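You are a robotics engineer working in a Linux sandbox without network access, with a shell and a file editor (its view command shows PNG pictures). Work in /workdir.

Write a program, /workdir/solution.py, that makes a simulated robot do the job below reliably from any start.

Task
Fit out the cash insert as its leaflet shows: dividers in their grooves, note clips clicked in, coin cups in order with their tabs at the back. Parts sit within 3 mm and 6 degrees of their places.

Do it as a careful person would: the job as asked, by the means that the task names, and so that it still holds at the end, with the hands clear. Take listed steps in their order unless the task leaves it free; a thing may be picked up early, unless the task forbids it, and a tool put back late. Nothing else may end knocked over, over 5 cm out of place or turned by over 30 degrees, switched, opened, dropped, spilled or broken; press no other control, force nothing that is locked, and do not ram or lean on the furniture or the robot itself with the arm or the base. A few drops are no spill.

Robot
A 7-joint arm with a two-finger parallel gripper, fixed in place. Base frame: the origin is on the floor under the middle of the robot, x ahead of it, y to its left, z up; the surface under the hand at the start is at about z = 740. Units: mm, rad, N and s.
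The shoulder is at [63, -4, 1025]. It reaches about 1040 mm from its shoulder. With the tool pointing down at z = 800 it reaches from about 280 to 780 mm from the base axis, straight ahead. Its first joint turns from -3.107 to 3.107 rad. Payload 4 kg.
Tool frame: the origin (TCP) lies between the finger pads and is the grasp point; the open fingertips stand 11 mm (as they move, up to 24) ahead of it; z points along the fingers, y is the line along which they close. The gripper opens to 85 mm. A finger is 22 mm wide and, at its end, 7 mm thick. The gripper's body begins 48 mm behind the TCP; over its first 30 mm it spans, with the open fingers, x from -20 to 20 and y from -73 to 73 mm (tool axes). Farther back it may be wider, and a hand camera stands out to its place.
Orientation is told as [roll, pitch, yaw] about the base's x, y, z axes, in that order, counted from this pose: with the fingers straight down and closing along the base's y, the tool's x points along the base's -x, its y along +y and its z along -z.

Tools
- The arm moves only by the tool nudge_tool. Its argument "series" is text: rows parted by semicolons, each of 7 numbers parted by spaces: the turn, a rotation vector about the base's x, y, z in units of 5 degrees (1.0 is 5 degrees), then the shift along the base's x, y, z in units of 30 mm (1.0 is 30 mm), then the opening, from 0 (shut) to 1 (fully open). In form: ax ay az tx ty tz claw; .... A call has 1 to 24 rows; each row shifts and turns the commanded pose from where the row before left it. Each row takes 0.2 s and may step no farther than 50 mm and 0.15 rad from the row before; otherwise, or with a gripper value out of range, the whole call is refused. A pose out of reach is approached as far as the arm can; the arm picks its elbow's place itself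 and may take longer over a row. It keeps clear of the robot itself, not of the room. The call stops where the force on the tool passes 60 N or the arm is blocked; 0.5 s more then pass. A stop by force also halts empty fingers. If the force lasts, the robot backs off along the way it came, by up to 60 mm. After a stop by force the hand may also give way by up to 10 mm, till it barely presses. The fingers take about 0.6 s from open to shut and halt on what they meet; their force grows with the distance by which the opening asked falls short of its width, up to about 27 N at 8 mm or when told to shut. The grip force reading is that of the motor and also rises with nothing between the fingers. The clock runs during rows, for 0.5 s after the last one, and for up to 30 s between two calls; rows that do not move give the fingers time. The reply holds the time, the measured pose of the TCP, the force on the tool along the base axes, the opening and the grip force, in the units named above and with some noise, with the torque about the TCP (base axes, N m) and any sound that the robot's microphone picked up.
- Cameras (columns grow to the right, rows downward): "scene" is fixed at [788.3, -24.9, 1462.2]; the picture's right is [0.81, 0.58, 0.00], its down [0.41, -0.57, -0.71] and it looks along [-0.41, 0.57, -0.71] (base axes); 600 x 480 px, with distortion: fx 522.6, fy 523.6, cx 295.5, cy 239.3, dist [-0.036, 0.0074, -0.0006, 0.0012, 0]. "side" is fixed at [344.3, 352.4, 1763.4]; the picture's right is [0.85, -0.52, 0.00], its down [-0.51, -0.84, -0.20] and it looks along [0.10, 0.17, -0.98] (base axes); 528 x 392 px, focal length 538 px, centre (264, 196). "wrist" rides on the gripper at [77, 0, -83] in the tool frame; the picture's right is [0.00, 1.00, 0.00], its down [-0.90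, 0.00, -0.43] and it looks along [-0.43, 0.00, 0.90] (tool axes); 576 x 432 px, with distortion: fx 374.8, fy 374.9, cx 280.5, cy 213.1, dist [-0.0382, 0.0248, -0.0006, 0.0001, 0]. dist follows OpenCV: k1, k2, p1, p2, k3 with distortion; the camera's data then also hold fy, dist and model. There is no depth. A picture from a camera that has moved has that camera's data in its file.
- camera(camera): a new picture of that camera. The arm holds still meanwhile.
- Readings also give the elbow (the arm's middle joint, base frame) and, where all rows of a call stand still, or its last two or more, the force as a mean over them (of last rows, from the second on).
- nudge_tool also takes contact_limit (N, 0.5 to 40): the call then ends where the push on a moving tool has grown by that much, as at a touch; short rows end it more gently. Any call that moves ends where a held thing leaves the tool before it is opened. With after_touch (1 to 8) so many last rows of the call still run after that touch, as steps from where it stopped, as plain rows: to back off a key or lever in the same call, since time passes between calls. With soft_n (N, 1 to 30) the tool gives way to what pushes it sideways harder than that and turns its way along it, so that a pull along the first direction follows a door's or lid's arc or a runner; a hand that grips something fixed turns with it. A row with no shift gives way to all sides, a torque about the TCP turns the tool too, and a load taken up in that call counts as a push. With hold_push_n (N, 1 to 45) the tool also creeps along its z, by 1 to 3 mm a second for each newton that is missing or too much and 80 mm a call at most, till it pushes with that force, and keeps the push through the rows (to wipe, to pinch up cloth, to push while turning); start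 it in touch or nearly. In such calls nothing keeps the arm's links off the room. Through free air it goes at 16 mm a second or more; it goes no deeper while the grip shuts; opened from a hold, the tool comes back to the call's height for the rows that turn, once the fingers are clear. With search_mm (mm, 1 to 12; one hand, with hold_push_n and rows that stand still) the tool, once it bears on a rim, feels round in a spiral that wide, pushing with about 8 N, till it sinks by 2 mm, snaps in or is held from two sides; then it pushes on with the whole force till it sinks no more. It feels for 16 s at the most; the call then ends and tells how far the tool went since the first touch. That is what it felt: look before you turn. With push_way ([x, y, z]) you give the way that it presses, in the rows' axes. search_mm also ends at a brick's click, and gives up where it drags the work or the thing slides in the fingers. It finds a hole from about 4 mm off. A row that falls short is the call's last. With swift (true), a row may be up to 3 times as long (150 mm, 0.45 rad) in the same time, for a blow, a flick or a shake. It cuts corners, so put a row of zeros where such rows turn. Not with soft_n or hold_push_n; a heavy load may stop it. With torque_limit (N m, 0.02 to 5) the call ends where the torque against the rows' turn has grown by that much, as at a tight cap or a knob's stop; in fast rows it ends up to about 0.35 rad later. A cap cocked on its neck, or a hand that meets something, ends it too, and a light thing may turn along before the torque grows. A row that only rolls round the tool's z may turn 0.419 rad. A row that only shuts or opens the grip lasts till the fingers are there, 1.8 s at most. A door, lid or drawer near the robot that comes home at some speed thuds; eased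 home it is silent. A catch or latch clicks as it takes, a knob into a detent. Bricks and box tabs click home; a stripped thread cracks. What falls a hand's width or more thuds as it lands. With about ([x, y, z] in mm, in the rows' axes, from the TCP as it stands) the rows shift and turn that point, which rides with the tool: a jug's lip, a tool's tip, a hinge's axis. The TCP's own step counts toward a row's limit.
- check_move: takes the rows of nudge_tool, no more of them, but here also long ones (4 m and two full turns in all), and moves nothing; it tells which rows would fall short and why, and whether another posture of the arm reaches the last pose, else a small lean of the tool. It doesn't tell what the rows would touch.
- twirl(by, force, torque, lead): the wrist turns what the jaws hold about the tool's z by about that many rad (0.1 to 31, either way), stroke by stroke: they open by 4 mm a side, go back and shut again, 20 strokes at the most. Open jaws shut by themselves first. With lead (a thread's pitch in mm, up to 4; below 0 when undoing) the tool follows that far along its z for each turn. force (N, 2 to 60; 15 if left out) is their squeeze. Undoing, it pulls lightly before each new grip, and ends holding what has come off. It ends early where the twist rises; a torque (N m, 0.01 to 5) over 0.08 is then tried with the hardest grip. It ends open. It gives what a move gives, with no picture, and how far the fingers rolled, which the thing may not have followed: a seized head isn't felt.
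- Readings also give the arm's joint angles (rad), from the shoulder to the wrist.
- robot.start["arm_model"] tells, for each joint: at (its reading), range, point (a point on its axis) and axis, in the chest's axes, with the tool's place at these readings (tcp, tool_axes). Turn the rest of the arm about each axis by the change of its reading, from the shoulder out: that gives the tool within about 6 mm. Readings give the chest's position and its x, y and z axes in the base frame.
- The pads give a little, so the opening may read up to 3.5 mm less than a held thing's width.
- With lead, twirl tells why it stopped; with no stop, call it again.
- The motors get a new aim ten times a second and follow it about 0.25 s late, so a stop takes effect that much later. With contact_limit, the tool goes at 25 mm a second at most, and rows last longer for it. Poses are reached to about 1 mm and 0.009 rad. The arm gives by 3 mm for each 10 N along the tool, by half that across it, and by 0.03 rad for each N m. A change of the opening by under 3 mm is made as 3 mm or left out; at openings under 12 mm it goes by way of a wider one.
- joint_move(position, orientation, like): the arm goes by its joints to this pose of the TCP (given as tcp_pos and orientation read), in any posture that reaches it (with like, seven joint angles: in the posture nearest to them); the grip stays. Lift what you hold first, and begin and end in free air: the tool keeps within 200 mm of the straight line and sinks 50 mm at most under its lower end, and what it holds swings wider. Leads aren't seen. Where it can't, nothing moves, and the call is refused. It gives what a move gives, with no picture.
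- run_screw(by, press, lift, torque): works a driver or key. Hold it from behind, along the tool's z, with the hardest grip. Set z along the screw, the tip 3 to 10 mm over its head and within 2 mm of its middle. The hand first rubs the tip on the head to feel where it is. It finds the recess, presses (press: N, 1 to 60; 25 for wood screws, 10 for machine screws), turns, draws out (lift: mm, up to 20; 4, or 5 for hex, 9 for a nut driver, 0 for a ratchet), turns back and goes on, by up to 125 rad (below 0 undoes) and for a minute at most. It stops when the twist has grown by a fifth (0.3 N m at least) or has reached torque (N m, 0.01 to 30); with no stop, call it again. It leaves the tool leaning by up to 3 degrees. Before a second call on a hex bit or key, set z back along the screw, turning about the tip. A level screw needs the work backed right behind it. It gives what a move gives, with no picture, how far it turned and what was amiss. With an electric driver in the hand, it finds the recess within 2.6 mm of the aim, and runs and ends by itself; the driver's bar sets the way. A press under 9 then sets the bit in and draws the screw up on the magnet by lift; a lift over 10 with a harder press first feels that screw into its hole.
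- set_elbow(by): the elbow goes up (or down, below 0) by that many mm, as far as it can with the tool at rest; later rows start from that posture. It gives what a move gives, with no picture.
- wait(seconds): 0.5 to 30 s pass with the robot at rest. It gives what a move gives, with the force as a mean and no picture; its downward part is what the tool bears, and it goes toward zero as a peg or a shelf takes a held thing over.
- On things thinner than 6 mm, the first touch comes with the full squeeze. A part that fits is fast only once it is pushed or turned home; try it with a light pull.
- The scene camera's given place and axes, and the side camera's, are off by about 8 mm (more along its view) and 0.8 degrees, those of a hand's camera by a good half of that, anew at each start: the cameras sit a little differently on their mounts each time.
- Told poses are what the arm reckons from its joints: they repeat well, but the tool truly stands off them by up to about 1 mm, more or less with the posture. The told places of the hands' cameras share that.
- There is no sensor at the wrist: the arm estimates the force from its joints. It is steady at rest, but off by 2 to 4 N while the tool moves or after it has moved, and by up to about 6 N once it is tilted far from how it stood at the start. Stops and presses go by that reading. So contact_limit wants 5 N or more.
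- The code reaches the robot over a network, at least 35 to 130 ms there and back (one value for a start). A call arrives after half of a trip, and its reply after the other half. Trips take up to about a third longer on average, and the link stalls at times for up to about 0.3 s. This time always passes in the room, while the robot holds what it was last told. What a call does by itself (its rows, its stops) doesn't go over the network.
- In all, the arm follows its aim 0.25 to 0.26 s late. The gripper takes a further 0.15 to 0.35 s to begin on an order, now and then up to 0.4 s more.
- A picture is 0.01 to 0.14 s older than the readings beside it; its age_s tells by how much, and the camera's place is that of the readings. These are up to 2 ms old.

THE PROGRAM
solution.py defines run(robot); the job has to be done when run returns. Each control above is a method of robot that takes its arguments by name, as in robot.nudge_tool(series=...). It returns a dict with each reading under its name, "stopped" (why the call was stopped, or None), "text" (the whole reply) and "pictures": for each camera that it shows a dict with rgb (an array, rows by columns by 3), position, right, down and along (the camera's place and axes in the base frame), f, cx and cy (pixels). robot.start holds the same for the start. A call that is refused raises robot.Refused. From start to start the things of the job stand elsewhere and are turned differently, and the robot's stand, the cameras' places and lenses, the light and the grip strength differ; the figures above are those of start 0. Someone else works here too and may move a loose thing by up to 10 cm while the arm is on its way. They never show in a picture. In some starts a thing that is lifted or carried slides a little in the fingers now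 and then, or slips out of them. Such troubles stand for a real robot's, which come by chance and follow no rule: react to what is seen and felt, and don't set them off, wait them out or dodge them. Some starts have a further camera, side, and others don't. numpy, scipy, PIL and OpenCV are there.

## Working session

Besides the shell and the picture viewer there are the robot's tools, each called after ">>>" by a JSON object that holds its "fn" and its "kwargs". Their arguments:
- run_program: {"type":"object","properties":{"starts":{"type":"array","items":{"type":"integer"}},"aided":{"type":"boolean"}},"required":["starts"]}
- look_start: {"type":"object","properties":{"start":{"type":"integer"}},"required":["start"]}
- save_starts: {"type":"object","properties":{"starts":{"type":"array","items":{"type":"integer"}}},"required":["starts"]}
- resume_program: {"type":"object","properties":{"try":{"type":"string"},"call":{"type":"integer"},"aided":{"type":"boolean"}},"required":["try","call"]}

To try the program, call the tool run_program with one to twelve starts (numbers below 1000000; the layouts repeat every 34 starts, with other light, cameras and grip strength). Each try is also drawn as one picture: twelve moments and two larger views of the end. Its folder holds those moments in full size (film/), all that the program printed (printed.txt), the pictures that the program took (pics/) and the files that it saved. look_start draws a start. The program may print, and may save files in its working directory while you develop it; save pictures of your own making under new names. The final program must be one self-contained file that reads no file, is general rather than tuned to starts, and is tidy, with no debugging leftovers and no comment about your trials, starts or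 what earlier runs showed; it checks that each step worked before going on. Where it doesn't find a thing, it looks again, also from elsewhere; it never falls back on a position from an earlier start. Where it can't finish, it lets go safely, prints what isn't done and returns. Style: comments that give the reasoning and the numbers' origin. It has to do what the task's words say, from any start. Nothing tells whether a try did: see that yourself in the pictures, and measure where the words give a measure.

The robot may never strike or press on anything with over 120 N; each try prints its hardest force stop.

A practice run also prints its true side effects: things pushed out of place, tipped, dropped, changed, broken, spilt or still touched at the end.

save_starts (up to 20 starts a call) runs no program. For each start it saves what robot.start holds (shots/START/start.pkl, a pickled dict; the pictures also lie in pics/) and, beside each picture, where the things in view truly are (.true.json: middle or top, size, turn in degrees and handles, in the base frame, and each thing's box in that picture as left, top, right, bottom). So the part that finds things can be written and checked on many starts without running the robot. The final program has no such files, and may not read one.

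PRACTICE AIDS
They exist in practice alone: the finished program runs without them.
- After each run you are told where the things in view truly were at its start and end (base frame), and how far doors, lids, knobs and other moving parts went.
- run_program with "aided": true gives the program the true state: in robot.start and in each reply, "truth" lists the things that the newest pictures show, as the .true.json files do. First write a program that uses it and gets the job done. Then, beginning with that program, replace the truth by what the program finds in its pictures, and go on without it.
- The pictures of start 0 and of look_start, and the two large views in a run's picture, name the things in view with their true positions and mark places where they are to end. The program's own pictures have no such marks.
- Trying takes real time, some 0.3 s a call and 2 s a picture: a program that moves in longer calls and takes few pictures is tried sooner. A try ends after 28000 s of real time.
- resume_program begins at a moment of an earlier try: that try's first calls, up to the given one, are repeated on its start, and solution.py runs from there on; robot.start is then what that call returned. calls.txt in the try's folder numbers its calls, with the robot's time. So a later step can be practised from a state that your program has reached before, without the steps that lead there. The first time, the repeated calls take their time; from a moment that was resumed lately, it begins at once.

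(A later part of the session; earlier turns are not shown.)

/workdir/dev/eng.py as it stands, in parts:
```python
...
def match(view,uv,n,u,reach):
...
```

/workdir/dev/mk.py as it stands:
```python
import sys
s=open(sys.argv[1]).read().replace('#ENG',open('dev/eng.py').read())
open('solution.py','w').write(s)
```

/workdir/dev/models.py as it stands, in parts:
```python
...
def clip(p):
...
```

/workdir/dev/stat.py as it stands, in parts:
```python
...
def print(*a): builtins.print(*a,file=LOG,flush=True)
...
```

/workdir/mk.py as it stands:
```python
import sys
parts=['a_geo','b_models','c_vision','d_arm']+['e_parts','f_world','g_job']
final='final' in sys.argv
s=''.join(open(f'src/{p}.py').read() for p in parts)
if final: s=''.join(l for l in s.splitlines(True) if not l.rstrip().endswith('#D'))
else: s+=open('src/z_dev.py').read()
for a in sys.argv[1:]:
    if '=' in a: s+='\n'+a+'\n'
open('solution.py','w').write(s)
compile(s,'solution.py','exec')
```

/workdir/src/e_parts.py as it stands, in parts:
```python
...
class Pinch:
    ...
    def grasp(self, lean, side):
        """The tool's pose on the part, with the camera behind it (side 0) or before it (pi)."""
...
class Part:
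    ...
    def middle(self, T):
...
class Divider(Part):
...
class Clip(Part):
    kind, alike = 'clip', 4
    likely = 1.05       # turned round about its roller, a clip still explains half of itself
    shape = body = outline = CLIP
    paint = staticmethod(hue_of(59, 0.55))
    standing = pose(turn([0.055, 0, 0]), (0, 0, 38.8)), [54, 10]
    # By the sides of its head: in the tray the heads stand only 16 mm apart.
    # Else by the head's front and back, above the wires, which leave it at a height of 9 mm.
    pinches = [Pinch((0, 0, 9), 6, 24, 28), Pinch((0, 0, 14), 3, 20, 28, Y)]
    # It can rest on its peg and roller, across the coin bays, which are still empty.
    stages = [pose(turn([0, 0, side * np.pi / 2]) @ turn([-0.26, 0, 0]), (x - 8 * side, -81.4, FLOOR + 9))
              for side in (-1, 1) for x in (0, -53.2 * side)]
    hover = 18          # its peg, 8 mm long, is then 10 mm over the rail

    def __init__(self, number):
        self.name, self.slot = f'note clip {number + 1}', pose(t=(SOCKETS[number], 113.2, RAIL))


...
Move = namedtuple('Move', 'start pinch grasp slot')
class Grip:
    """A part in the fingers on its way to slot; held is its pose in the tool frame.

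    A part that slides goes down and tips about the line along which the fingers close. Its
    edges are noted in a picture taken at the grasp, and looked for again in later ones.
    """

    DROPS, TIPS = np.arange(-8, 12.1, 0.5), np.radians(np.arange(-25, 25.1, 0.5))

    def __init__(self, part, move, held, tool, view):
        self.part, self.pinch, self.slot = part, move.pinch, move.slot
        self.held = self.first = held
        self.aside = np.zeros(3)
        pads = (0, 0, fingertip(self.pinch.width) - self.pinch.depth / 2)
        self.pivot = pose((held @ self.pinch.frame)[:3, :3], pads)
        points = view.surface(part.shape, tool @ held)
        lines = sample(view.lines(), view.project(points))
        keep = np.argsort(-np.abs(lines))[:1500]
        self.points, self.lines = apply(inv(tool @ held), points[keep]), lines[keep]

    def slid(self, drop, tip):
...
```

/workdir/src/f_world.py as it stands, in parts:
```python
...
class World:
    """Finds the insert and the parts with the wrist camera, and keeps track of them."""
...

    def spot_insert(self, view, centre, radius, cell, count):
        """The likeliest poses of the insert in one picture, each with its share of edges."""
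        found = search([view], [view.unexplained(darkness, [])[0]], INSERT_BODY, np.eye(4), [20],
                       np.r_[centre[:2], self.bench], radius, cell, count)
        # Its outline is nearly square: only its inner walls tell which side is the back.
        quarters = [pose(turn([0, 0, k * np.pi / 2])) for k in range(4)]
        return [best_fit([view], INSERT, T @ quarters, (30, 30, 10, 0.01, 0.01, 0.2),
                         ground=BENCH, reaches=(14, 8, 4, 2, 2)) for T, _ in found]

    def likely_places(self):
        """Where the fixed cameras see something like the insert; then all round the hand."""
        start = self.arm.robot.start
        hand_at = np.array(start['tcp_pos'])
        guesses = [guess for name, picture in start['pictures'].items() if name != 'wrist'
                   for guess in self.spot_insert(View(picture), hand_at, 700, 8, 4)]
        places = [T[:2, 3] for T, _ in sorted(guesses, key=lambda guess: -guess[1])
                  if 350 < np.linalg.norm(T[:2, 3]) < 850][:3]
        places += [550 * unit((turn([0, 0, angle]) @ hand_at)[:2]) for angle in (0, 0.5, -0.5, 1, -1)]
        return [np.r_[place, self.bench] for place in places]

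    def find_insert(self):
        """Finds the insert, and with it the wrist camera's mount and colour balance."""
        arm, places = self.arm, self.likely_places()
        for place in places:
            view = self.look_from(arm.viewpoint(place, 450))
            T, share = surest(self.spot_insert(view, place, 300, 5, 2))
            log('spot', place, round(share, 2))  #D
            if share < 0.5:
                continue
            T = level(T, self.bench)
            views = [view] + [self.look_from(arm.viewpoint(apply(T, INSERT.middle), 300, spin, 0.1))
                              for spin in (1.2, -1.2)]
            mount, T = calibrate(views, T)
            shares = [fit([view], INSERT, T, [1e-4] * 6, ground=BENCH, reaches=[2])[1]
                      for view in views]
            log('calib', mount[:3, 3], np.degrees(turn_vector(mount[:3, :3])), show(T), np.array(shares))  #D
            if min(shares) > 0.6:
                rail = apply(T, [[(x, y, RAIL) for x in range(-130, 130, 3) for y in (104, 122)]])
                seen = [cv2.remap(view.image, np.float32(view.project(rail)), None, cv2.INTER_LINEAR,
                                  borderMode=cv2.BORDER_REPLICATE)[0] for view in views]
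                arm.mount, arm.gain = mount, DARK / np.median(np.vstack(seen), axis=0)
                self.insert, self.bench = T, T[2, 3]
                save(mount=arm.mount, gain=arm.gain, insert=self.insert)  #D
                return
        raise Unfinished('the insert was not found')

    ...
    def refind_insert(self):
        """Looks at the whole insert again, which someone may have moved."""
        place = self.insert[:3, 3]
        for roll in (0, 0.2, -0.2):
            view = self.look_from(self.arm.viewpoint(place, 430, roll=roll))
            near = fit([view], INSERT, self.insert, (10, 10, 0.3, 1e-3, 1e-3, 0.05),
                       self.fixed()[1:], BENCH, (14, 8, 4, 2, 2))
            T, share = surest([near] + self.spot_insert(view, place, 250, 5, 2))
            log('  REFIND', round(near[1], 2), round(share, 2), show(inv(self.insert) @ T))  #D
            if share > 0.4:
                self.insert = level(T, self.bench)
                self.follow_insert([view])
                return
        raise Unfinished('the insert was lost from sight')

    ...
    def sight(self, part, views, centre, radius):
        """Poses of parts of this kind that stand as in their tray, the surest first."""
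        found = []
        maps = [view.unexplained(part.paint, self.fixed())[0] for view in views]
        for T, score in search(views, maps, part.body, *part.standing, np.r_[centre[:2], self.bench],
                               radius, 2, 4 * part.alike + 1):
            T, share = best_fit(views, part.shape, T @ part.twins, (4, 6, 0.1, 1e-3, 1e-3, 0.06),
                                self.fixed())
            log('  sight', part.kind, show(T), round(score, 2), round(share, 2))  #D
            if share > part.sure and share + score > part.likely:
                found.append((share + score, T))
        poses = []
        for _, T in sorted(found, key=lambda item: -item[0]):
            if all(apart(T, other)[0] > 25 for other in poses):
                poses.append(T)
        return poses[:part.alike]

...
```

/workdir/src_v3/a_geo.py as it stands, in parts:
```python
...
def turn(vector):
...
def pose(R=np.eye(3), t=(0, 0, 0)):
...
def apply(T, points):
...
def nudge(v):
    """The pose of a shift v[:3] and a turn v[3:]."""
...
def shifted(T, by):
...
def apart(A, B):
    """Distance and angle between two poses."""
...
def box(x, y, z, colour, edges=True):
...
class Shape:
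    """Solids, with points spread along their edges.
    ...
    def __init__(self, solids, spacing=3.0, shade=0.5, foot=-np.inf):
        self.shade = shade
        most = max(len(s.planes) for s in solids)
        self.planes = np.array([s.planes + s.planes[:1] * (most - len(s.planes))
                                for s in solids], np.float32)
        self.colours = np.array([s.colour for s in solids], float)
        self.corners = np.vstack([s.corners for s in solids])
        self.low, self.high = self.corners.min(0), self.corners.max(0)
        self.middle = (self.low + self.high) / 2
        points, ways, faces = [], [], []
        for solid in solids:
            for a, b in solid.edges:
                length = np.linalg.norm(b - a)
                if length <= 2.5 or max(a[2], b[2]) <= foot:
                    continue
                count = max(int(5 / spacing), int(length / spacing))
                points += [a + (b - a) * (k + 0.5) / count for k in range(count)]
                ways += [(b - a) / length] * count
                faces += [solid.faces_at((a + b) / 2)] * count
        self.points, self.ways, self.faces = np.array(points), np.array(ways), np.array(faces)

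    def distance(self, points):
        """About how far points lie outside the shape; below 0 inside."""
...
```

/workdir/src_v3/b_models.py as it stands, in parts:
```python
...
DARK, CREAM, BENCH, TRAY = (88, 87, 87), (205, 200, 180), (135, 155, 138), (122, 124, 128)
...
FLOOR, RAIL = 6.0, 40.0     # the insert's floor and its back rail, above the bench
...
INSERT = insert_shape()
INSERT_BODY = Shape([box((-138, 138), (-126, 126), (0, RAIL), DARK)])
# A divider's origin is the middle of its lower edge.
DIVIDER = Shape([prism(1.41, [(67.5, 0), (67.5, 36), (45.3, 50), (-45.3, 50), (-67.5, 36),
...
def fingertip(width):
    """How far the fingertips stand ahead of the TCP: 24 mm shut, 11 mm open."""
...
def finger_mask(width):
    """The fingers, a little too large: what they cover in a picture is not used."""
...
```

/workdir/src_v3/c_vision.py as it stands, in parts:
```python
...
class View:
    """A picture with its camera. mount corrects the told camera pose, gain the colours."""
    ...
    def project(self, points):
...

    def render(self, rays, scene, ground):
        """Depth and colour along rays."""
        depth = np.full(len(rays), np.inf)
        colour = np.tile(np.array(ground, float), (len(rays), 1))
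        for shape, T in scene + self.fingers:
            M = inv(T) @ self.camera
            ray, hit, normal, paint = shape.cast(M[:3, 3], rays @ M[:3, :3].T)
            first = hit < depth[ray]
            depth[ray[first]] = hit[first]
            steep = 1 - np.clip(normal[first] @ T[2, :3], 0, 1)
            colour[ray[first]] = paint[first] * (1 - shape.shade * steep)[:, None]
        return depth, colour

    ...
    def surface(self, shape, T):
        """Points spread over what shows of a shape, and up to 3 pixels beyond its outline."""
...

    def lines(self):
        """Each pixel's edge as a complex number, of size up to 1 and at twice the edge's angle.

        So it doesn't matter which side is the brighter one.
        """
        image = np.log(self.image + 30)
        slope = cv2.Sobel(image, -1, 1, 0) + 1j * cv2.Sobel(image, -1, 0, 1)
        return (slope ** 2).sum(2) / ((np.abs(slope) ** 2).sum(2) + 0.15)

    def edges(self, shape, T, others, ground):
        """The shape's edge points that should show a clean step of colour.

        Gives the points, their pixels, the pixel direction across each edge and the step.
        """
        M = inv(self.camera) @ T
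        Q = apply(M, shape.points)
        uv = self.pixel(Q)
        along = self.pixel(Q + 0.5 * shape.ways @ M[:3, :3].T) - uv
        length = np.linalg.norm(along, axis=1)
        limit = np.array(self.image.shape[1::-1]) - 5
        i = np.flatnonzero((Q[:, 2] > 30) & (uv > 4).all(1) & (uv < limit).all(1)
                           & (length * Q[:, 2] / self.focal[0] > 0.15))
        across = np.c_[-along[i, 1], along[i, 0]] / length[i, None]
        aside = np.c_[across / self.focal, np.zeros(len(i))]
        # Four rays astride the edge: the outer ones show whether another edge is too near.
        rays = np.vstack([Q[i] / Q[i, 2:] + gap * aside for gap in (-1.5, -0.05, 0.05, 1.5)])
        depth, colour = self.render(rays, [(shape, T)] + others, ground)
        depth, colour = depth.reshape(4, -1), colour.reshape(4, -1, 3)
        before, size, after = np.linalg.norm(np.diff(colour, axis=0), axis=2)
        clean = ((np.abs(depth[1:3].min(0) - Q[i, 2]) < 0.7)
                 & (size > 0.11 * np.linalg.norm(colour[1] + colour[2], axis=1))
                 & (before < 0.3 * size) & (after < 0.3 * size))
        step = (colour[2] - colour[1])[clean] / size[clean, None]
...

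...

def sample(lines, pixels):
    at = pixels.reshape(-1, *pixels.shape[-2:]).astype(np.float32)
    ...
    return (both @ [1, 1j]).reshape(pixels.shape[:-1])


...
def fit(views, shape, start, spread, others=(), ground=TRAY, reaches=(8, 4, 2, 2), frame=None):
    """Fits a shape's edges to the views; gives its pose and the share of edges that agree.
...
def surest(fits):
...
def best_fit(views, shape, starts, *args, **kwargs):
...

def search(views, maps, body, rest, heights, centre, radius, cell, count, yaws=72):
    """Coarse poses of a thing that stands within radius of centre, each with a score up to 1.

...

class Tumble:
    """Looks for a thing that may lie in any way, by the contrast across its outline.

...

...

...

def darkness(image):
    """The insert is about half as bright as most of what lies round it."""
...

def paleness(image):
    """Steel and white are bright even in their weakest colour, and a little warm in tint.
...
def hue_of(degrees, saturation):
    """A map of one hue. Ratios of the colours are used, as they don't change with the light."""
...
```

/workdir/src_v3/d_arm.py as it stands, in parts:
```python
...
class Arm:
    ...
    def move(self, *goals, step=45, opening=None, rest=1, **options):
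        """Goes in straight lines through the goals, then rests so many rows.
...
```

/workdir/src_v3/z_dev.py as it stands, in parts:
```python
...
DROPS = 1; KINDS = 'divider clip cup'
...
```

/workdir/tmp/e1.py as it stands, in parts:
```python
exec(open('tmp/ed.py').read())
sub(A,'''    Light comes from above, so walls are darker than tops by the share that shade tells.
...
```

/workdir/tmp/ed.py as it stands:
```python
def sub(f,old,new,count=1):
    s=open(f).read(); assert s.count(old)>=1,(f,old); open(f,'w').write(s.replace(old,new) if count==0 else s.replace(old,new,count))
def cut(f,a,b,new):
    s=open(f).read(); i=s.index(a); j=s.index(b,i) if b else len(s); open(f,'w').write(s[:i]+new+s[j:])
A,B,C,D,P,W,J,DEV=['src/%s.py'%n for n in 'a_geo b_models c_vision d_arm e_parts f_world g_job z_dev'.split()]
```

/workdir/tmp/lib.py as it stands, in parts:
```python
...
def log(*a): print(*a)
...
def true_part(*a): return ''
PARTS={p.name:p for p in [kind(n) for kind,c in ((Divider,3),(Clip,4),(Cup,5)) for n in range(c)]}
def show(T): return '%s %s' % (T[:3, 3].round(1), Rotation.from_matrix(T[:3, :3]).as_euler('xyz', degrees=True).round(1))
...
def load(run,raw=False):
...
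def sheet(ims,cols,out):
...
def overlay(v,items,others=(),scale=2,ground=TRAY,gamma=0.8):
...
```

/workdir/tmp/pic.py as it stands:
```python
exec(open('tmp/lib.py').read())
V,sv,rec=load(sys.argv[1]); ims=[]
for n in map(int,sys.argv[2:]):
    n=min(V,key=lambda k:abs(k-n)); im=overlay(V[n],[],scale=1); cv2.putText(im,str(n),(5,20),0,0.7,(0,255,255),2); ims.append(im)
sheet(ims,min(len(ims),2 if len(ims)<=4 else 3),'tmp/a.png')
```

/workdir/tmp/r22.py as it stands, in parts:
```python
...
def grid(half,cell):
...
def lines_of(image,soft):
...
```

```bash
cd /workdir; python3 - <<'E'
exec(open('tmp/ed.py').read())
cut(C,"    def lines(self):","    def edges(self","")
sub(C,'''def sample(lines, pixels):''','''def lines_of(image):
    """Each pixel's edge as a complex number, of size up to 1 and at twice the edge's angle.

    So it doesn't matter which side is the brighter one.
    """
    image = np.log(image + 30)
    slope = cv2.Sobel(image, -1, 1, 0) + 1j * cv2.Sobel(image, -1, 0, 1)
    return (slope ** 2).sum(2) / ((np.abs(slope) ** 2).sum(2) + 0.15)


def sample(lines, pixels):''')
sub(P,"view.lines()","lines_of(view.image)",0)
cut(C,"def search(views","class Tumble:",'''def grid(radius, cell):
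    """The points of a level square round the origin."""
    line = cell * np.arange(-round(radius / cell), round(radius / cell) + 1.0)
    return np.stack(np.meshgrid(line, line, [0.0]), -1)[:, :, 0]


def peaks(score, rest, ground, count, extent):
    """The best poses with their scores; score maps the ground for each yaw of the pose rest.

    Peaks within extent of a better one belong to the same thing.
    """
    poses = [pose(turn([0, 0, k * np.pi / 36])) @ rest for k in range(72)]
    best, which = np.full(ground.shape[:2], -np.inf), np.zeros(ground.shape[:2], int)
    for k, T in enumerate(poses):
        scores = score(T)
        which[scores > best] = k
        best = np.maximum(best, scores)
    found = []
    while len(found) < count and best.max() > 0.06:
        i = np.unravel_index(best.argmax(), best.shape)
        T = shifted(poses[which[i]], ground[i])
        found.append((T, best[i]))
        best[(np.abs((ground - ground[i]) @ T[:3, :3]) < extent).all(2)] = -np.inf
    return found


def search_lines(view, shape, height, centre, radius, count):
    """Coarse poses of a large thing, by the directions of its level edges at about this height."""
    ground, size = grid(radius, 2.5) + centre, round(shape.radius / 5)
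    laid = cv2.remap(view.image, np.float32(view.project(ground + (0, 0, height))), None,
                     cv2.INTER_LINEAR, borderMode=cv2.BORDER_REPLICATE)
    lines = np.complex64(gaussian_filter(lines_of(laid), 1.5)[::2, ::2])
    flat = (shape.ways[:, 2] == 0) & (shape.points[:, 2] > FLOOR)

    def score(T):
        x, y, _ = np.int32(np.rint(apply(T, shape.points[flat]) / 5) + size).T
        kernel = np.zeros((2 * size + 1,) * 2, np.complex64)
        kernel[y, x] = (apply(T, shape.ways[flat]) @ [1j, -1, 0]) ** 2
        return sum(cv2.filter2D(part(lines), -1, part(kernel), borderType=cv2.BORDER_CONSTANT)
                   for part in (np.real, np.imag)) / np.count_nonzero(kernel)

    return peaks(score, np.eye(4), ground[::2, ::2], count, 40)


def search_colour(views, maps, body, rest, heights, centre, radius, count):
    """Coarse poses of a part that stands within radius of centre, each with a score up to 1.

    The maps tell from 0 to 1 how much each pixel of a view looks like the part. Laid onto
    level planes at the given heights, the least of all maps is high only where the part can be.
    Its cross-sections are slid over these: inside should be high, a ring round it low.
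    """
    ground, patch = grid(radius, 2) + centre, grid(body.radius + 12, 2)
    planes = [np.nan_to_num(np.fmin.reduce(
        [cv2.remap(picture, np.float32(view.project(ground + (0, 0, z))), None, cv2.INTER_LINEAR,
                   borderValue=np.nan) for view, picture in zip(views, maps)]), nan=0.2)
              for z in heights]

    def score(T):
        outside = [body.distance(apply(inv(T), patch.reshape(-1, 3) + (0, 0, z))) > 1 for z in heights]
        away = np.array([cv2.distanceTransform(np.uint8(o).reshape(patch.shape[:2]), cv2.DIST_L2, 3)
                         for o in outside])
        inside, ring = away == 0, (away > 1.5) & (away < 5)
        kernels = np.float32(inside / inside.sum() - ring / ring.sum())
        return sum(cv2.filter2D(plane, -1, kernel, borderType=cv2.BORDER_REPLICATE)
                   for plane, kernel in zip(planes, kernels))

    return peaks(score, rest, ground, count, np.maximum(20, (body.high - body.low) / 3))


''')
sub(A,"""        self.middle = (self.low + self.high) / 2
""","""        self.middle = (self.low + self.high) / 2
        self.radius = np.linalg.norm(self.corners, axis=1).max()
""")
cut(C,"def darkness(image):","def paleness","")
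sub(B,"INSERT_BODY = Shape([box((-138, 138), (-126, 126), (0, RAIL), DARK)])\n","")
s=open(C).read()+'''

def orangeness(image):
    """Glare drives the red of a clip's top to the picture's limit and leaves it a pale yellow."""
    r, _, b = np.log(image + 10).transpose(2, 0, 1)
    glare = (r > r.max() - 0.04) * np.clip((r - b - 0.12) / 0.08, 0, 1)
    return np.maximum(hue_of(59, 0.55)(image), glare)
'''
open(C,'w').write(s)
sub(P,"staticmethod(hue_of(59, 0.55))","staticmethod(orangeness)")
sub(P,"    likely = 1.05       # turned round about its roller, a clip still explains half of itself\n","")
cut(W,"    def spot_insert(","        # Its outline is",'''    def spot_insert(self, view, centre, radius, count):
        """The likeliest poses of the insert in one picture, each with its share of edges."""
        found = search_lines(view, INSERT, RAIL - 5, np.r_[centre[:2], self.bench], radius, count)
''')
sub(W,"spot_insert(View(picture), hand_at, 700, 8, 4)","spot_insert(View(picture), hand_at, 700, 4)")
sub(W,"spot_insert(view, place, 300, 5, 2)","spot_insert(view, place, 350, 3)")
sub(W,"spot_insert(view, place, 250, 5, 2)","spot_insert(view, place, 350, 3)")
sub(W,"""        for T, score in search(views, maps, part.body, *part.standing, np.r_[centre[:2], self.bench],
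                               radius, 2, 4 * part.alike + 1):""","""        for T, score in search_colour(views, maps, part.body, *part.standing,
                                      np.r_[centre[:2], self.bench], radius, 4 * part.alike + 1):""")
sub(W,"""        poses = []
        for _, T in sorted(found, key=lambda item: -item[0]):
            if all(apart(T, other)[0] > 25 for other in poses):
                poses.append(T)
""","""        # One that shares its place with a surer one is the same, like a clip turned about its roller.
        poses = []
        for _, T in sorted(found, key=lambda item: -item[0]):
            points = apply(T, part.shape.points)
            if all(np.mean(part.shape.distance(apply(inv(F), points)) < 3) < 0.1 for F in poses):
                poses.append(T)
""")
sub(P,"np.arange(-8, 12.1, 0.5)","np.arange(-8, 20.1, 0.5)")
E
cat > tmp/r23.py <<'E'
exec(open('tmp/lib.py').read())
items=pickle.load(open('tmp/spot.pkl','rb'))
w=World(None,[]); R={'wrist':[],'scene':[],'side':[]}; t0=time.time()
for d,n,p,tool,T,hand_at in items[int(sys.argv[1])::2]:
    v=View(p,fingers=[(finger_mask(85),tool)] if tool is not None else [])
    g=w.spot_insert(v,T[:2,3]+(40,-30),350,3) if tool is not None else w.spot_insert(v,hand_at,700,4)
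    F,s=surest(g); ok=np.linalg.norm(F[:2,3]-T[:2,3])<30 and apart(F,T)[1]<0.1
    R['wrist' if tool is not None else n].append((ok,s))
    if not ok or s<0.5 and tool is not None: print(d,n,ok,round(s,2))
for k,v in R.items():
    v=np.array(v); print(k,len(v),v[:,0].sum(),np.percentile(v[v[:,0]>0,1],[0,10,50]))
print(time.time()-t0)
E
(OMP_NUM_THREADS=1 python3 tmp/r23.py 0 > tmp/o0 & OMP_NUM_THREADS=1 python3 tmp/r23.py 1 > tmp/o1; wait); cat tmp/o0 tmp/o1; python3 tmp/pic.py 020_start118 216 220 223 226
```

```text
runs/015_start4 12 False 0.26
runs/019_start105 12 False 0.29
runs/019_start107 12 False 0.42
runs/019_start108 side False 0.79
runs/019_start109 12 False 0.26
runs/019_start111 12 False 0.59
runs/020_start120 12 False 0.43
runs/020_start122 15 False 0.69
wrist 53 46.0 [0.67 0.75 0.86]
scene 18 18.0 [0.68 0.8  0.86]
side 16 15.0 [0.56 0.68 0.84]
121.25338792800903
runs/015_start22 side False 0.61
runs/015_start22 10 False 0.43
runs/015_start4 side False 0.76
runs/017_start22 side False 0.61
runs/017_start22 10 False 0.43
runs/019_start110 12 False 0.33
runs/020_start113 side False 0.22
runs/020_start114 12 True 0.36
runs/020_start118 12 False 0.82
runs/020_start122 side False 0.46
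runs/020_start123 12 False 0.82
wrist 52 47.0 [0.36 0.71 0.82]
scene 16 16.0 [0.75 0.77 0.83]
side 18 13.0 [0.57 0.65 0.83]
120.34809851646423
```

View /workdir/tmp/a.png

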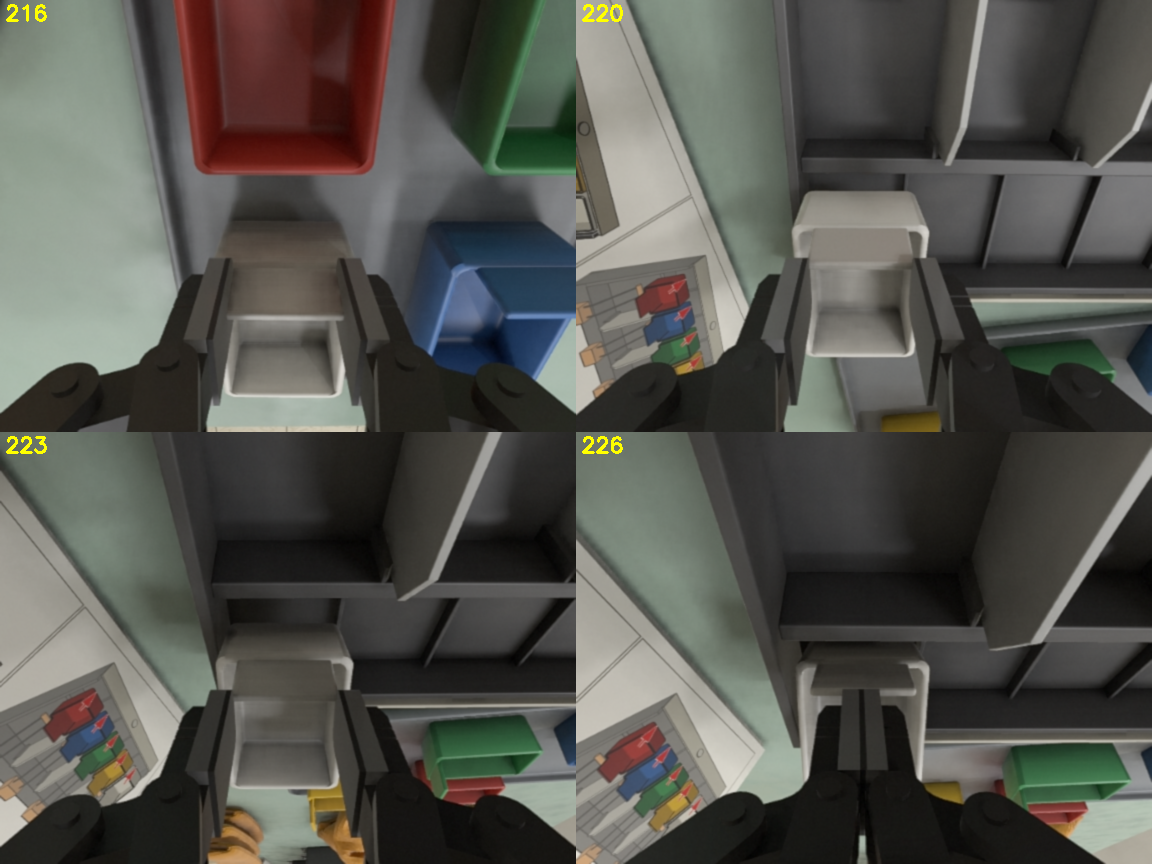

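```bash
cd /workdir; cat > tmp/r24.py <<'E'
exec(open('tmp/lib.py').read())
V,sv,rec=load('020_start118')
part=PARTS['white coin cup']; pinch=part.pinches[0]; G=pinch.grasp(0.1,0)
v=V[216]; g=Grip(part,Move(None,pinch,G,part.slot),inv(G),v.tool,v)
for n in (220,223):
    v=V[n]; tool=v.tool; lines=lines_of(v.image)
    t=min([t for t in v.truth if 'cup' in t['name']],key=lambda t:np.linalg.norm(tool[:3,3]-t['centre'])); print(t['centre'],t['tilt'])
    p0=g.pivot.copy()
    for lever in (-16,-12,-8,-4,0,4,8,12,16,20):
        g.pivot=p0@pose(t=(0,0,lever))
        down=-g.DROPS[:,None,None]*(tool@g.pivot)[:3,2]
        scores=np.real([sample(lines,v.project(apply(tool@g.slid(0,tip),g.points)+down))@g.lines.conj() for tip in g.TIPS])/np.sum(np.abs(g.lines)**2)
        i,j=np.unravel_index(scores.argmax(),scores.shape); T=tool@g.slid(g.DROPS[j],g.TIPS[i])
        print(n,lever,g.DROPS[j],round(np.degrees(g.TIPS[i]),1),round(scores.max(),2),((t['centre']-part.middle(T))@T[:3,:3]).round(1))
    g.pivot=p0
    # edge fit
    best=[]
    for drop in (-8,-4,0,4,8,12,16):
      for sh in (-6,-3,0,3,6):
        for tip in (16,21,26):
            T0=tool@g.pivot@pose(t=(0,sh,0))@inv(g.pivot)@g.slid(drop,np.radians(tip))
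            T,s=fit([v],part.shape,T0,(0.3,3,3,0.05,0.005,0.005),[(INSERT,sv['insert'])],DARK,frame=tool@g.pivot)
            best.append((s,T))
    for s,T in sorted(best,key=lambda x:-x[0])[:3]: print('  fit',round(s,2),show(inv(tool@g.pivot)@T@inv(g.first)@g.pivot),((t['centre']-part.middle(T))@T[:3,:3]).round(1))
E
python3 tmp/r24.py
```

```text
[524.0, 525.0, 818.0] 0
220 -16 -5.0 21.5 0.57 [  0.2   4.4 -17.4]
220 -12 -6.5 21.5 0.56 [  0.2   2.4 -18.5]
220 -8 -8.0 21.5 0.55 [  0.2   0.4 -19.6]
220 -4 9.0 10.5 0.54 [ 0.2  7.7 -8.6]
220 0 8.0 10.5 0.54 [ 0.2  6.8 -9.5]
220 4 9.0 9.5 0.53 [ 0.2  6.7 -8.9]
220 8 7.5 10.0 0.53 [  0.2   5.5 -10.1]
220 12 6.5 10.0 0.52 [  0.2   4.6 -11. ]
220 16 6.0 10.0 0.51 [  0.2   3.9 -11.5]
220 20 5.0 10.0 0.5 [  0.2   3.  -12.4]
  fit 0.51 [  0.2   8.2 -15.7] [11.4 -0.1  0.1] [-0.1 -0.1  0.1]
  fit 0.45 [-0.4  6.4 -4.8] [19.6  0.   0.1] [ 0.5 -3.2 -6. ]
  fit 0.44 [-0.7  6.3 -0.7] [22.2  0.1  0.1] [ 0.9 -5.4 -8.2]
[519.0, 535.0, 802.0] 21
223 -16 10.5 11.5 0.55 [-0.4 10.2 -6.9]
223 -12 9.5 11.5 0.55 [-0.4  9.2 -7.8]
223 -8 8.5 11.5 0.56 [-0.4  8.2 -8.7]
223 -4 7.5 12.0 0.56 [-0.4  7.  -9.4]
223 0 6.0 12.0 0.56 [ -0.4   5.9 -10.8]
223 4 5.0 12.0 0.56 [ -0.4   4.8 -11.7]
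223 8 4.0 12.5 0.55 [ -0.4   3.5 -12.3]
223 12 3.0 12.5 0.54 [ -0.4   2.4 -13.2]
223 16 1.5 12.5 0.53 [ -0.4   1.2 -14.5]
223 20 0.5 12.5 0.53 [ -0.4   0.2 -15.4]
  fit 0.49 [ 0.2 -1.  -5.8] [24.2 -0.1  0. ] [-0.7  2.7 -5.1]
  fit 0.49 [ 0.2 -1.3 -6.1] [24.2 -0.1 -0. ] [-0.7  3.1 -5. ]
  fit 0.47 [ 0.1 -2.5 -4.5] [26.  -0.1  0.1] [-0.6  3.  -6.1]
```

```bash
cd /workdir; cat > tmp/r24.py <<'E'
exec(open('tmp/lib.py').read())
V,sv,rec=load('020_start118')
part=PARTS['white coin cup']; pinch=part.pinches[0]; G=pinch.grasp(0.1,0)
v=V[216]; g=Grip(part,Move(None,pinch,G,part.slot),inv(G),v.tool,v); ims=[overlay(v,[(part.shape,v.tool@g.first)],ground=DARK)]
for n in (216,220,223):
    v=V[n]; tool=v.tool; lines=lines_of(v.image)
    t=min([t for t in v.truth if 'cup' in t['name']],key=lambda t:np.linalg.norm(tool[:3,3]-t['centre'])); print(t)
    T=tool@g.first; off=(t['centre']-part.middle(T))@T[:3,:3]; print(n,'offset from none',off, show(T))
    if n>216:
        T=T@pose(t=off); ims.append(overlay(v,[(part.shape,T)],ground=DARK))
        print(np.real(sample(lines,v.project(apply(T,g.points))[None])@g.lines.conj())/np.sum(np.abs(g.lines)**2))
im=overlay(V[216],[]); 
for p in V[216].project(apply(V[216].tool@g.first,g.points)): cv2.circle(im,tuple(np.int32(p*2)),1,(0,255,0),-1)
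ims.append(im)
sheet([i[300:860,280:880] for i in ims],2,'tmp/a.png')
E
python3 tmp/r24.py
```

```text
{'name': 'coin cup', 'centre': [190.0, 540.0, 769.0], 'size': [50.0, 72.0, 50.0], 'yaw': -46.0, 'tilt': 0, 'foot_top_z': [744.0, 794.0]}
216 offset from none [-0.08  4.01 -6.19] [184.5 534.7 751.3] [-11.3   0.1 -46.2]
{'name': 'coin cup', 'centre': [524.0, 525.0, 818.0], 'size': [50.0, 72.0, 50.0], 'yaw': -144.0, 'tilt': 0, 'foot_top_z': [792.0, 843.0]}
220 offset from none [  0.18  10.99 -21.91] [517.5 534.3 817.2] [ -11.6    0.  -144. ]
[0.19]
{'name': 'coin cup', 'centre': [519.0, 535.0, 802.0], 'size': [50.0, 72.0, 50.0], 'yaw': -144.0, 'tilt': 21, 'foot_top_z': [765.0, 838.0]}
223 offset from none [ -0.44  11.01 -21.89] [512.3 543.7 805.2] [ -32.1   -0.4 -144.6]
[0.24]
```

View /workdir/tmp/a.png

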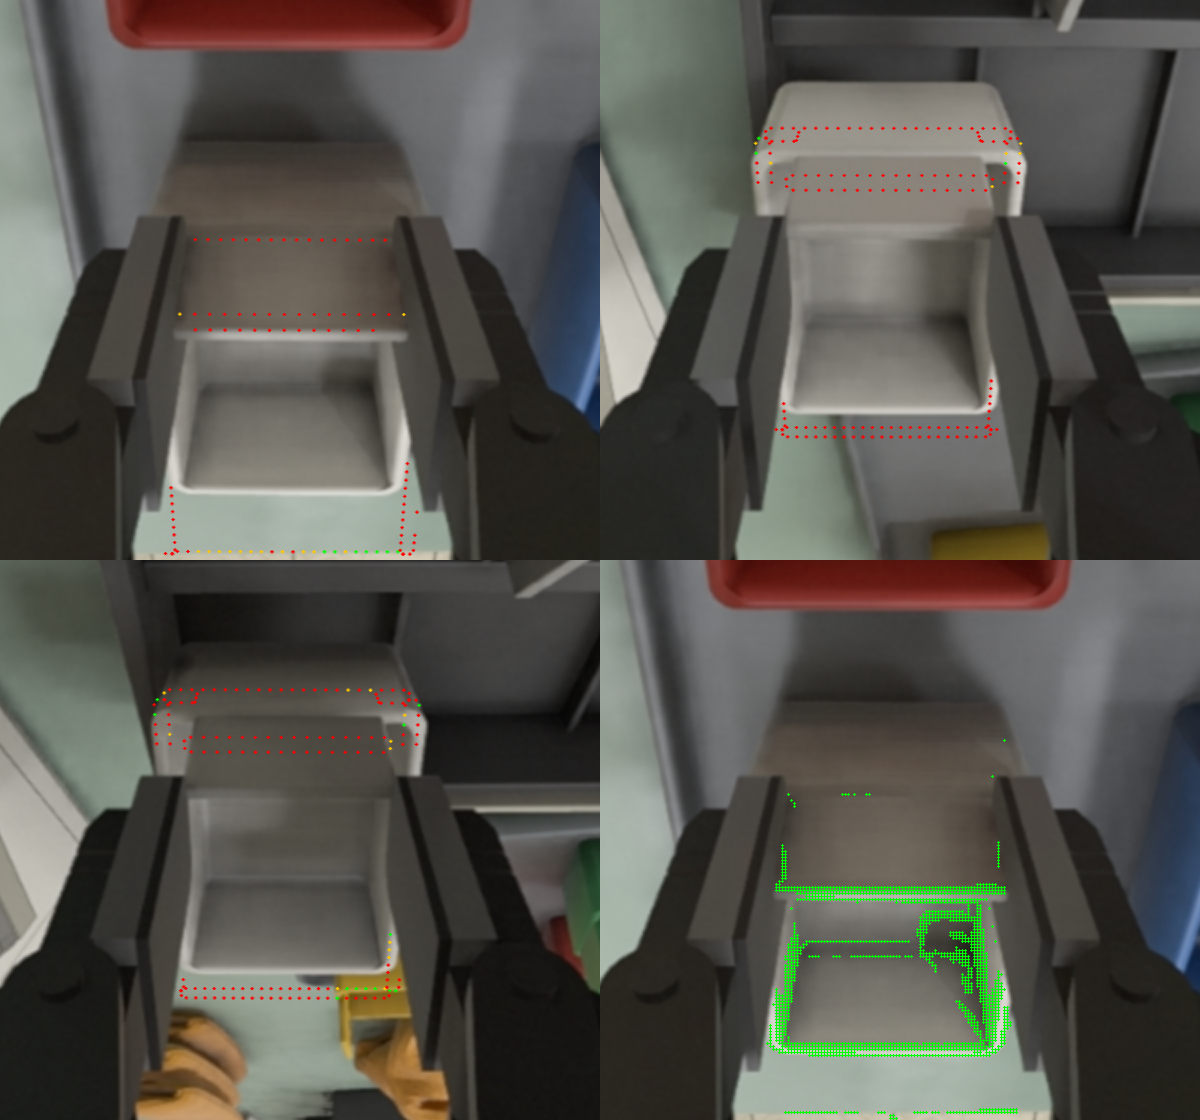

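```bash
cd /workdir; cat > tmp/r24.py <<'E'
exec(open('tmp/lib.py').read())
V,sv,rec=load('020_start118')
part=PARTS['white coin cup']; pinch=part.pinches[0]; G=pinch.grasp(-0.1,0)
v=V[216]; g=Grip(part,Move(None,pinch,G,part.slot),inv(G),v.tool,v)
for n in (216,220,223):
    v=V[n]; tool=v.tool; lines=lines_of(v.image)
    t=min([t for t in v.truth if 'cup' in t['name']],key=lambda t:np.linalg.norm(tool[:3,3]-t['centre']))
    T=tool@g.first; off=(t['centre']-part.middle(T))@T[:3,:3]; print(n,'offset from none',off, show(T))
    down=-g.DROPS[:,None,None]*(tool@g.pivot)[:3,2]
    scores=np.real([sample(lines,v.project(apply(tool@g.slid(0,tip),g.points)+down))@g.lines.conj() for tip in g.TIPS])/np.sum(np.abs(g.lines)**2)
    i,j=np.unravel_index(scores.argmax(),scores.shape); T=tool@g.slid(g.DROPS[j],g.TIPS[i])
    print(n,g.DROPS[j],round(np.degrees(g.TIPS[i]),1),round(scores.max(),2),((t['centre']-part.middle(T))@T[:3,:3]).round(1))
    print('  best per drop',[(d,round(np.degrees(g.TIPS[scores[:,k].argmax()])),round(scores[:,k].max(),2)) for k,d in enumerate(g.DROPS) if k%4==0])
    # with shift
    best=(0,)
    for sh in np.arange(-6,10,0.5):
        sc=np.real([sample(lines,v.project(apply(tool@g.pivot@pose(t=(0,sh,0))@inv(g.pivot)@g.slid(0,tip),g.points)+down))@g.lines.conj() for tip in g.TIPS[30:-20:2]])/np.sum(np.abs(g.lines)**2)
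        i,j=np.unravel_index(sc.argmax(),sc.shape); best=max(best,(sc.max(),sh,g.DROPS[j],np.degrees(g.TIPS[30:-20:2][i])))
    print('  3dof',np.round(best,2))
E
python3 tmp/r24.py
```

```text
216 offset from none [-0.08  0.54 -0.12] [189.7 539.7 744.1] [  0.2   0.1 -46.2]
216 0.0 0.0 1.0 [-0.1  0.5 -0.1]
  best per drop [(-8.0, 6, 0.61), (-6.0, 5, 0.63), (-4.0, 3, 0.7), (-2.0, 2, 0.79), (0.0, 0, 1.0), (2.0, -2, 0.78), (4.0, -3, 0.65), (6.0, -5, 0.62), (8.0, -6, 0.61), (10.0, -8, 0.57), (12.0, -10, 0.54), (14.0, -12, 0.54), (16.0, -14, 0.58), (18.0, -16, 0.56), (20.0, -18, 0.53)]
  3dof [1. 0. 0. 0.]
220 offset from none [  0.18   4.27 -16.91] [521.6 528.6 809.9] [  -0.2    0.  -144. ]
220 -8.0 21.0 0.58 [  0.2  -6.8 -12.5]
  best per drop [(-8.0, 21, 0.58), (-6.0, 20, 0.49), (-4.0, 18, 0.47), (-2.0, 17, 0.47), (0.0, 16, 0.47), (2.0, 14, 0.5), (4.0, 12, 0.5), (6.0, 11, 0.52), (8.0, 10, 0.54), (10.0, 8, 0.47), (12.0, 6, 0.47), (14.0, 5, 0.46), (16.0, 4, 0.46), (18.0, 2, 0.46), (20.0, 0, 0.52)]
  3dof [ 0.63  4.5  17.    0.  ]
223 offset from none [ -0.44   4.29 -16.9 ] [514.6 540.3 795.9] [ -20.6   -0.4 -144.6]
223 -8.0 21.5 0.61 [ -0.4  -7.  -12.2]
  best per drop [(-8.0, 22, 0.61), (-6.0, 20, 0.49), (-4.0, 18, 0.49), (-2.0, 17, 0.47), (0.0, 16, 0.47), (2.0, 14, 0.47), (4.0, 12, 0.51), (6.0, 11, 0.55), (8.0, 10, 0.47), (10.0, 8, 0.47), (12.0, 6, 0.45), (14.0, 5, 0.48), (16.0, 4, 0.45), (18.0, 2, 0.43), (20.0, 0, 0.53)]
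  3dof [ 0.57  3.5  18.    0.  ]
```

```bash
cd /workdir; cat >> tmp/r24.py <<'E'
    for sh,d,tip in ((0,-8,21),(0,8,10),(0,6,11),(0,20,0),(4.5,17,0),(3.5,18,0),(0,0,0)):
        T0=tool@g.pivot@pose(t=(0,sh,0))@inv(g.pivot)@g.slid(d,np.radians(tip))
        T,s=fit([v],part.shape,T0,(0.3,2,2,0.03,0.005,0.005),[(INSERT,sv['insert'])],DARK,frame=tool@g.pivot)
        print('    fit',(sh,d,tip),round(s,2),((t['centre']-part.middle(T))@T[:3,:3]).round(1))
E
python3 tmp/r24.py | grep fit; grep -h "in hand" runs/0{17,19,20}_*/log.txt | python3 -c "
import sys,re,numpy as np
v=[]
for l in sys.stdin:
    m=re.match(r' *in hand (\S+) (\S+) (\S+) (\S+) TRUE \[(.*?)\]',l)
    if m: v.append([float(m[1]),float(m[2]),float(m[3]),np.linalg.norm(np.array(m[5].split(),float))])
v=np.array(v); print(len(v)); np.set_printoptions(suppress=True,precision=2); print(v[np.argsort(v[:,2])[:22]].T); print(v[np.argsort(-v[:,3])[:14]].T)"
```

```text
    fit (0, -8, 21) 0.08 [-0.1 -4.4  5.5]
    fit (0, 8, 10) 0.1 [ 0.1 -0.7 15. ]
    fit (0, 6, 11) 0.11 [ 0.1  0.6 13.7]
    fit (0, 20, 0) 0.13 [ 0.1 -1.  20.8]
    fit (4.5, 17, 0) 0.23 [ 0.1 -3.9 20.2]
    fit (3.5, 18, 0) 0.23 [ 0.1 -3.7 20.4]
    fit (0, 0, 0) 0.54 [-0.   1.5  0.4]
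    fit (0, -8, 21) 0.49 [  0.1  -4.5 -12.6]
    fit (0, 8, 10) 0.4 [-0.  -1.  -5.7]
    fit (0, 6, 11) 0.4 [-0.  -0.9 -5.7]
    fit (0, 20, 0) 0.51 [-0.2  0.4  0.5]
    fit (4.5, 17, 0) 0.52 [-0.1 -0.1  0. ]
    fit (3.5, 18, 0) 0.51 [-0.1 -0.1  0.1]
    fit (0, 0, 0) 0.08 [  0.2   1.9 -16.4]
    fit (0, -8, 21) 0.59 [ -0.5  -5.4 -12.9]
    fit (0, 8, 10) 0.46 [-0.5  2.  -4.2]
    fit (0, 6, 11) 0.46 [-0.5  1.8 -4.3]
    fit (0, 20, 0) 0.43 [-0.5  1.3  0.5]
    fit (4.5, 17, 0) 0.42 [-0.4 -0.1 -0. ]
    fit (3.5, 18, 0) 0.43 [-0.4  0.   0.1]
    fit (0, 0, 0) 0.15 [ -0.2   6.6 -16.7]
670
[[-4.   -3.   -3.5  -0.5  -8.    0.   -1.   -0.5   0.    0.5  -8.   -1.5
  -0.5  -0.5  -1.    1.5  -1.    1.5   0.5   1.   -1.5  -1.  ]
 [24.   24.   24.    6.5  21.   -0.5   0.   -1.5   7.   -1.5  21.5   2.
  -0.5   1.5   0.    3.5   0.    6.5  -1.5   3.5   3.    2.5 ]
 [ 0.3   0.3   0.35  0.57  0.58  0.58  0.6   0.6   0.6   0.61  0.62  0.62
   0.62  0.63  0.63  0.63  0.63  0.63  0.64  0.64  0.65  0.65]
 [ 7.95 29.69 14.9   1.   14.2   4.32  1.28  4.6   0.83  0.32 13.97  2.57
   0.78  2.04  1.36  1.25  1.08  1.51  0.59  1.09  1.69  2.14]]
[[-3.   -3.5  -8.   -8.   -4.   -0.5   0.   -1.5  -1.5   1.    0.5   1.
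   0.    0.5 ]
 [24.   24.   21.   21.5  24.   -1.5  -0.5   2.5   2.    0.    0.    0.
   0.    0.  ]
 [ 0.3   0.35  0.58  0.62  0.3   0.6   0.58  0.83  0.62  0.83  0.98  0.89
   0.93  0.9 ]
 [29.69 14.9  14.2  13.97  7.95  4.6   4.32  2.82  2.57  2.45  2.41  2.24
   2.24  2.24]]
```

```bash
cd /workdir; python3 - <<'E'
exec(open('tmp/ed.py').read())
cut(P,"    A part that slides goes down",None,'''    A part that slides goes about straight down, and tips about the line along which the fingers
    close. Its edges are noted in a picture taken at the grasp, and looked for again in later ones.
    """

    SLIDES = np.array([(0, 0, z) for z in np.arange(-4, 8.1, 0.5)] + [
        (0, slant * z, z) for z in range(-5, -21, -1) for slant in np.linspace(-0.25, 0.25, 5)])
    TIPS = np.radians(np.arange(-25, 25.1, 0.5))

    def __init__(self, part, move, held, tool, view):
        self.part, self.pinch, self.slot = part, move.pinch, move.slot
        self.held = self.first = held
        self.aside = np.zeros(3)
        pads = (0, 0, fingertip(self.pinch.width) - self.pinch.depth / 2)
        self.pivot = pose((held @ self.pinch.frame)[:3, :3], pads)
        points = view.surface(part.shape, tool @ held)
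        lines = sample(lines_of(view.image), view.project(points))
        keep = np.argsort(-np.abs(lines))[:1500]
        self.points, self.lines = apply(inv(tool @ held), points[keep]), lines[keep]

    def slid(self, by, tip):
        return self.pivot @ nudge([*by, tip, 0, 0]) @ inv(self.pivot) @ self.first

    def update(self, tool, view):
        if self.pinch in Divider.pinches[:2]:
            return      # of a divider held by its faces only the edge shows; its slide is felt
        lines, slides = lines_of(view.image), self.SLIDES[:, None] @ (tool @ self.pivot)[:3, :3].T
        tipped = [apply(tool @ self.slid((0, 0, 0), tip), self.points) for tip in self.TIPS]
        scores = np.real([sample(lines, view.project(points + slides)) @ self.lines.conj()
                          for points in tipped]) / np.sum(np.abs(self.lines) ** 2)
        # Shadows move too, so a slide has to fit clearly better than none. A rise with a tip
        # looks much like a drop, but is less likely.
        rise, tip = self.SLIDES[:, 2], np.abs(self.TIPS[:, None])
        scores += 0.08 * np.exp(-(rise / 4) ** 2 - (tip / 0.07) ** 2)
        scores -= 0.015 * np.maximum(rise - 1.5, 0) + 0.1 * tip
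        i, j = np.unravel_index(scores.argmax(), scores.shape)
        self.held = self.slid(self.SLIDES[j], self.TIPS[i])
        log('  in hand', -self.SLIDES[j, 2], round(np.degrees(self.TIPS[i]), 1), round(scores.max(), 2), round(scores[50, 8], 2), true_part(None, self.part, tool @ self.held))  #D
''')
cut(W,"        # Its outline is nearly square","    def likely_places",'''        # Its outline is nearly square: only its inner walls tell which side is the back.
        quarters = [pose(turn([0, 0, k * np.pi / 2])) for k in range(4)]
        fits = [best_fit([view], INSERT, T @ quarters, (20, 20, 10, 0.01, 0.01, 0.1),
                         ground=BENCH, reaches=(14, 8, 4, 2, 2)) for T, _ in found]
        return [(T, share * view.shows(apply(T, INSERT.points)).mean()) for T, share in fits]

''')
sub(C,'''    def render(self''','''    def shows(self, points):
        """Which points lie within the picture."""
        pixels = self.project(points)
        return ((pixels > 0) & (pixels < self.image.shape[1::-1])).all(-1)

    def render(self''')
E
cat > tmp/r24.py <<'E'
exec(open('tmp/lib.py').read())
V,sv,rec=load('020_start118')
part=PARTS['white coin cup']; pinch=part.pinches[0]; G=pinch.grasp(-0.1,0)
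v=V[216]; g=Grip(part,Move(None,pinch,G,part.slot),inv(G),v.tool,v)
for n in (216,220,223):
    v=V[n]; tool=v.tool; t0=time.time(); g.update(tool,v)
    t=min([t for t in v.truth if 'cup' in t['name']],key=lambda t:np.linalg.norm(tool[:3,3]-t['centre']))
    T=tool@g.held; print((t['centre']-part.middle(T))@T[:3,:3],time.time()-t0)
V,sv,rec=load('020_start116'); w=World(None,[]); w.insert=sv['insert']
for ns in ((100,102),(8,10,12,14)):
    print([show(T) for T in w.sight(PARTS['note clip 1'],[V[n] for n in ns],np.array([550,190,740.]),150)])
E
python3 tmp/r24.py; (OMP_NUM_THREADS=1 python3 tmp/r23.py 0 > tmp/o0 & OMP_NUM_THREADS=1 python3 tmp/r23.py 1 > tmp/o1; wait); cat tmp/o0 tmp/o1
```

```text
  in hand -0.0 0.0 1.08 1.08 
[-0.08  0.54 -0.12] 1.0016465187072754
  in hand 17.0 0.0 0.64 0.12 
[0.18 0.02 0.09] 0.9516701698303223
  in hand 17.0 0.0 0.56 0.07 
[-0.44  0.04  0.1 ] 0.9570109844207764
  sight clip [534.7 200.  778.8] [  3.2  -0.1 -48.6] 0.89 0.59
  sight clip [561.  170.2 778.8] [  3.2  -0.1 -48.5] 0.89 0.54
  sight clip [587.9 139.7 778.7] [  3.2  -0.1 -48.9] 0.87 0.52
  sight clip [508.4 230.2 778.8] [  3.2  -0.1 -48.5] 0.83 0.57
  sight clip [452.9  61.5 778.9] [  3.2   0.1 138.7] 0.29 0.33
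  sight clip [469.2  43.2 778.8] [  3.2  -0.1 127.1] 0.25 0.42
  sight clip [459.6 258.8 778.6] [ 3.2  0.1 47.8] 0.25 0.12
  sight clip [641.1  62.6 778.9] [   3.1    0.  -140.1] 0.24 0.13
  sight clip [496.  241.4 778.8] [  3.2   0.1 -36.1] 0.23 0.24
  sight clip [444.5 238.  778.7] [ 3.1 -0.1 67.1] 0.23 0.11
  sight clip [419.5  99.5 778.9] [  3.1  -0.  130.9] 0.23 0.24
  sight clip [474.6 206.  778.9] [ 3.1 -0.  65.5] 0.22 0.07
  sight clip [610.2 100.  778.8] [   3.1   -0.1 -138.9] 0.22 0.14
  sight clip [400.1 121.8 778.9] [  3.1   0.1 138.6] 0.22 0.2
  sight clip [653.4  78.9 778.8] [   3.2    0.  -125. ] 0.22 0.08
  sight clip [476.6 276.8 778.8] [ 3.1  0.  29.6] 0.22 0.06
  sight clip [545.9 139.1 778.8] [   3.1    0.1 -156.4] 0.2 0.05
['[534.7 200.  778.8] [  3.2  -0.1 -48.6]', '[561.  170.2 778.8] [  3.2  -0.1 -48.5]', '[508.4 230.2 778.8] [  3.2  -0.1 -48.5]', '[587.9 139.7 778.7] [  3.2  -0.1 -48.9]']
  sight clip [560.8 170.2 778.8] [  3.2  -0.1 -48.4] 0.85 0.64
  sight clip [534.5 199.8 778.7] [  3.2  -0.1 -48.6] 0.84 0.62
  sight clip [508.  229.9 778.7] [  3.2  -0.1 -48.5] 0.84 0.66
  sight clip [587.5 140.  778.8] [  3.2  -0.1 -48.4] 0.84 0.63
  sight clip [480.4 256.7 778.8] [ 3.2 -0.  40.7] 0.25 0.23
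  sight clip [528.5 206.1 778.7] [  3.1   0.4 -42. ] 0.24 0.35
  sight clip [648.4  82.2 779. ] [   3.1    0.  -130.4] 0.24 0.11
  sight clip [617.6 116.8 778.8] [   3.2    0.  -130.6] 0.23 0.12
  sight clip [466.5 241.8 778.9] [ 3.2 -0.1 56. ] 0.23 0.14
  sight clip [428.6 266.1 779.1] [ 3.2  0.1 63.7] 0.23 0.17
  sight clip [442.7 283.  779. ] [ 3.1  0.2 47.1] 0.22 0.13
  sight clip [498.  268.7 778.8] [ 3.2  0.  24.8] 0.22 0.15
  sight clip [658.8 101.1 778.9] [   3.2   -0.  -114.4] 0.22 0.11
  sight clip [445.2  69.5 778.9] [  3.1  -0.  130.6] 0.22 0.35
  sight clip [600.1  99.9 778.9] [   3.1   -0.1 -148.8] 0.22 0.09
  sight clip [523.6 162.6 778.4] [ 3.1  0.  64.2] 0.22 0.08
  sight clip [471.7  39.5 778.8] [  3.1  -0.  130.4] 0.21 0.41
['[508.  229.9 778.7] [  3.2  -0.1 -48.5]', '[560.8 170.2 778.8] [  3.2  -0.1 -48.4]', '[587.5 140.  778.8] [  3.2  -0.1 -48.4]', '[534.5 199.8 778.7] [  3.2  -0.1 -48.6]']
runs/015_start4 12 False 0.26
runs/019_start105 12 False 0.29
runs/019_start107 12 False 0.23
runs/019_start109 12 False 0.26
runs/019_start111 12 False 0.29
runs/020_start120 12 False 0.43
wrist 53 47.0 [0.64 0.71 0.81]
scene 18 18.0 [0.68 0.8  0.86]
side 16 16.0 [0.56 0.64 0.84]
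123.13135957717896
runs/015_start22 side False 0.34
runs/015_start22 10 False 0.42
runs/017_start22 side False 0.34
runs/017_start22 10 True 0.37
runs/019_start102 12 True 0.28
runs/019_start110 12 False 0.33
runs/020_start113 side False 0.11
runs/020_start114 12 True 0.35
runs/020_start122 side False 0.46
wrist 52 50.0 [0.28 0.67 0.78]
scene 16 16.0 [0.75 0.77 0.84]
side 18 14.0 [0.57 0.63 0.81]
116.89984011650085
```

```bash
cd /workdir; python3 mk.py
```

```text
(no output)
```

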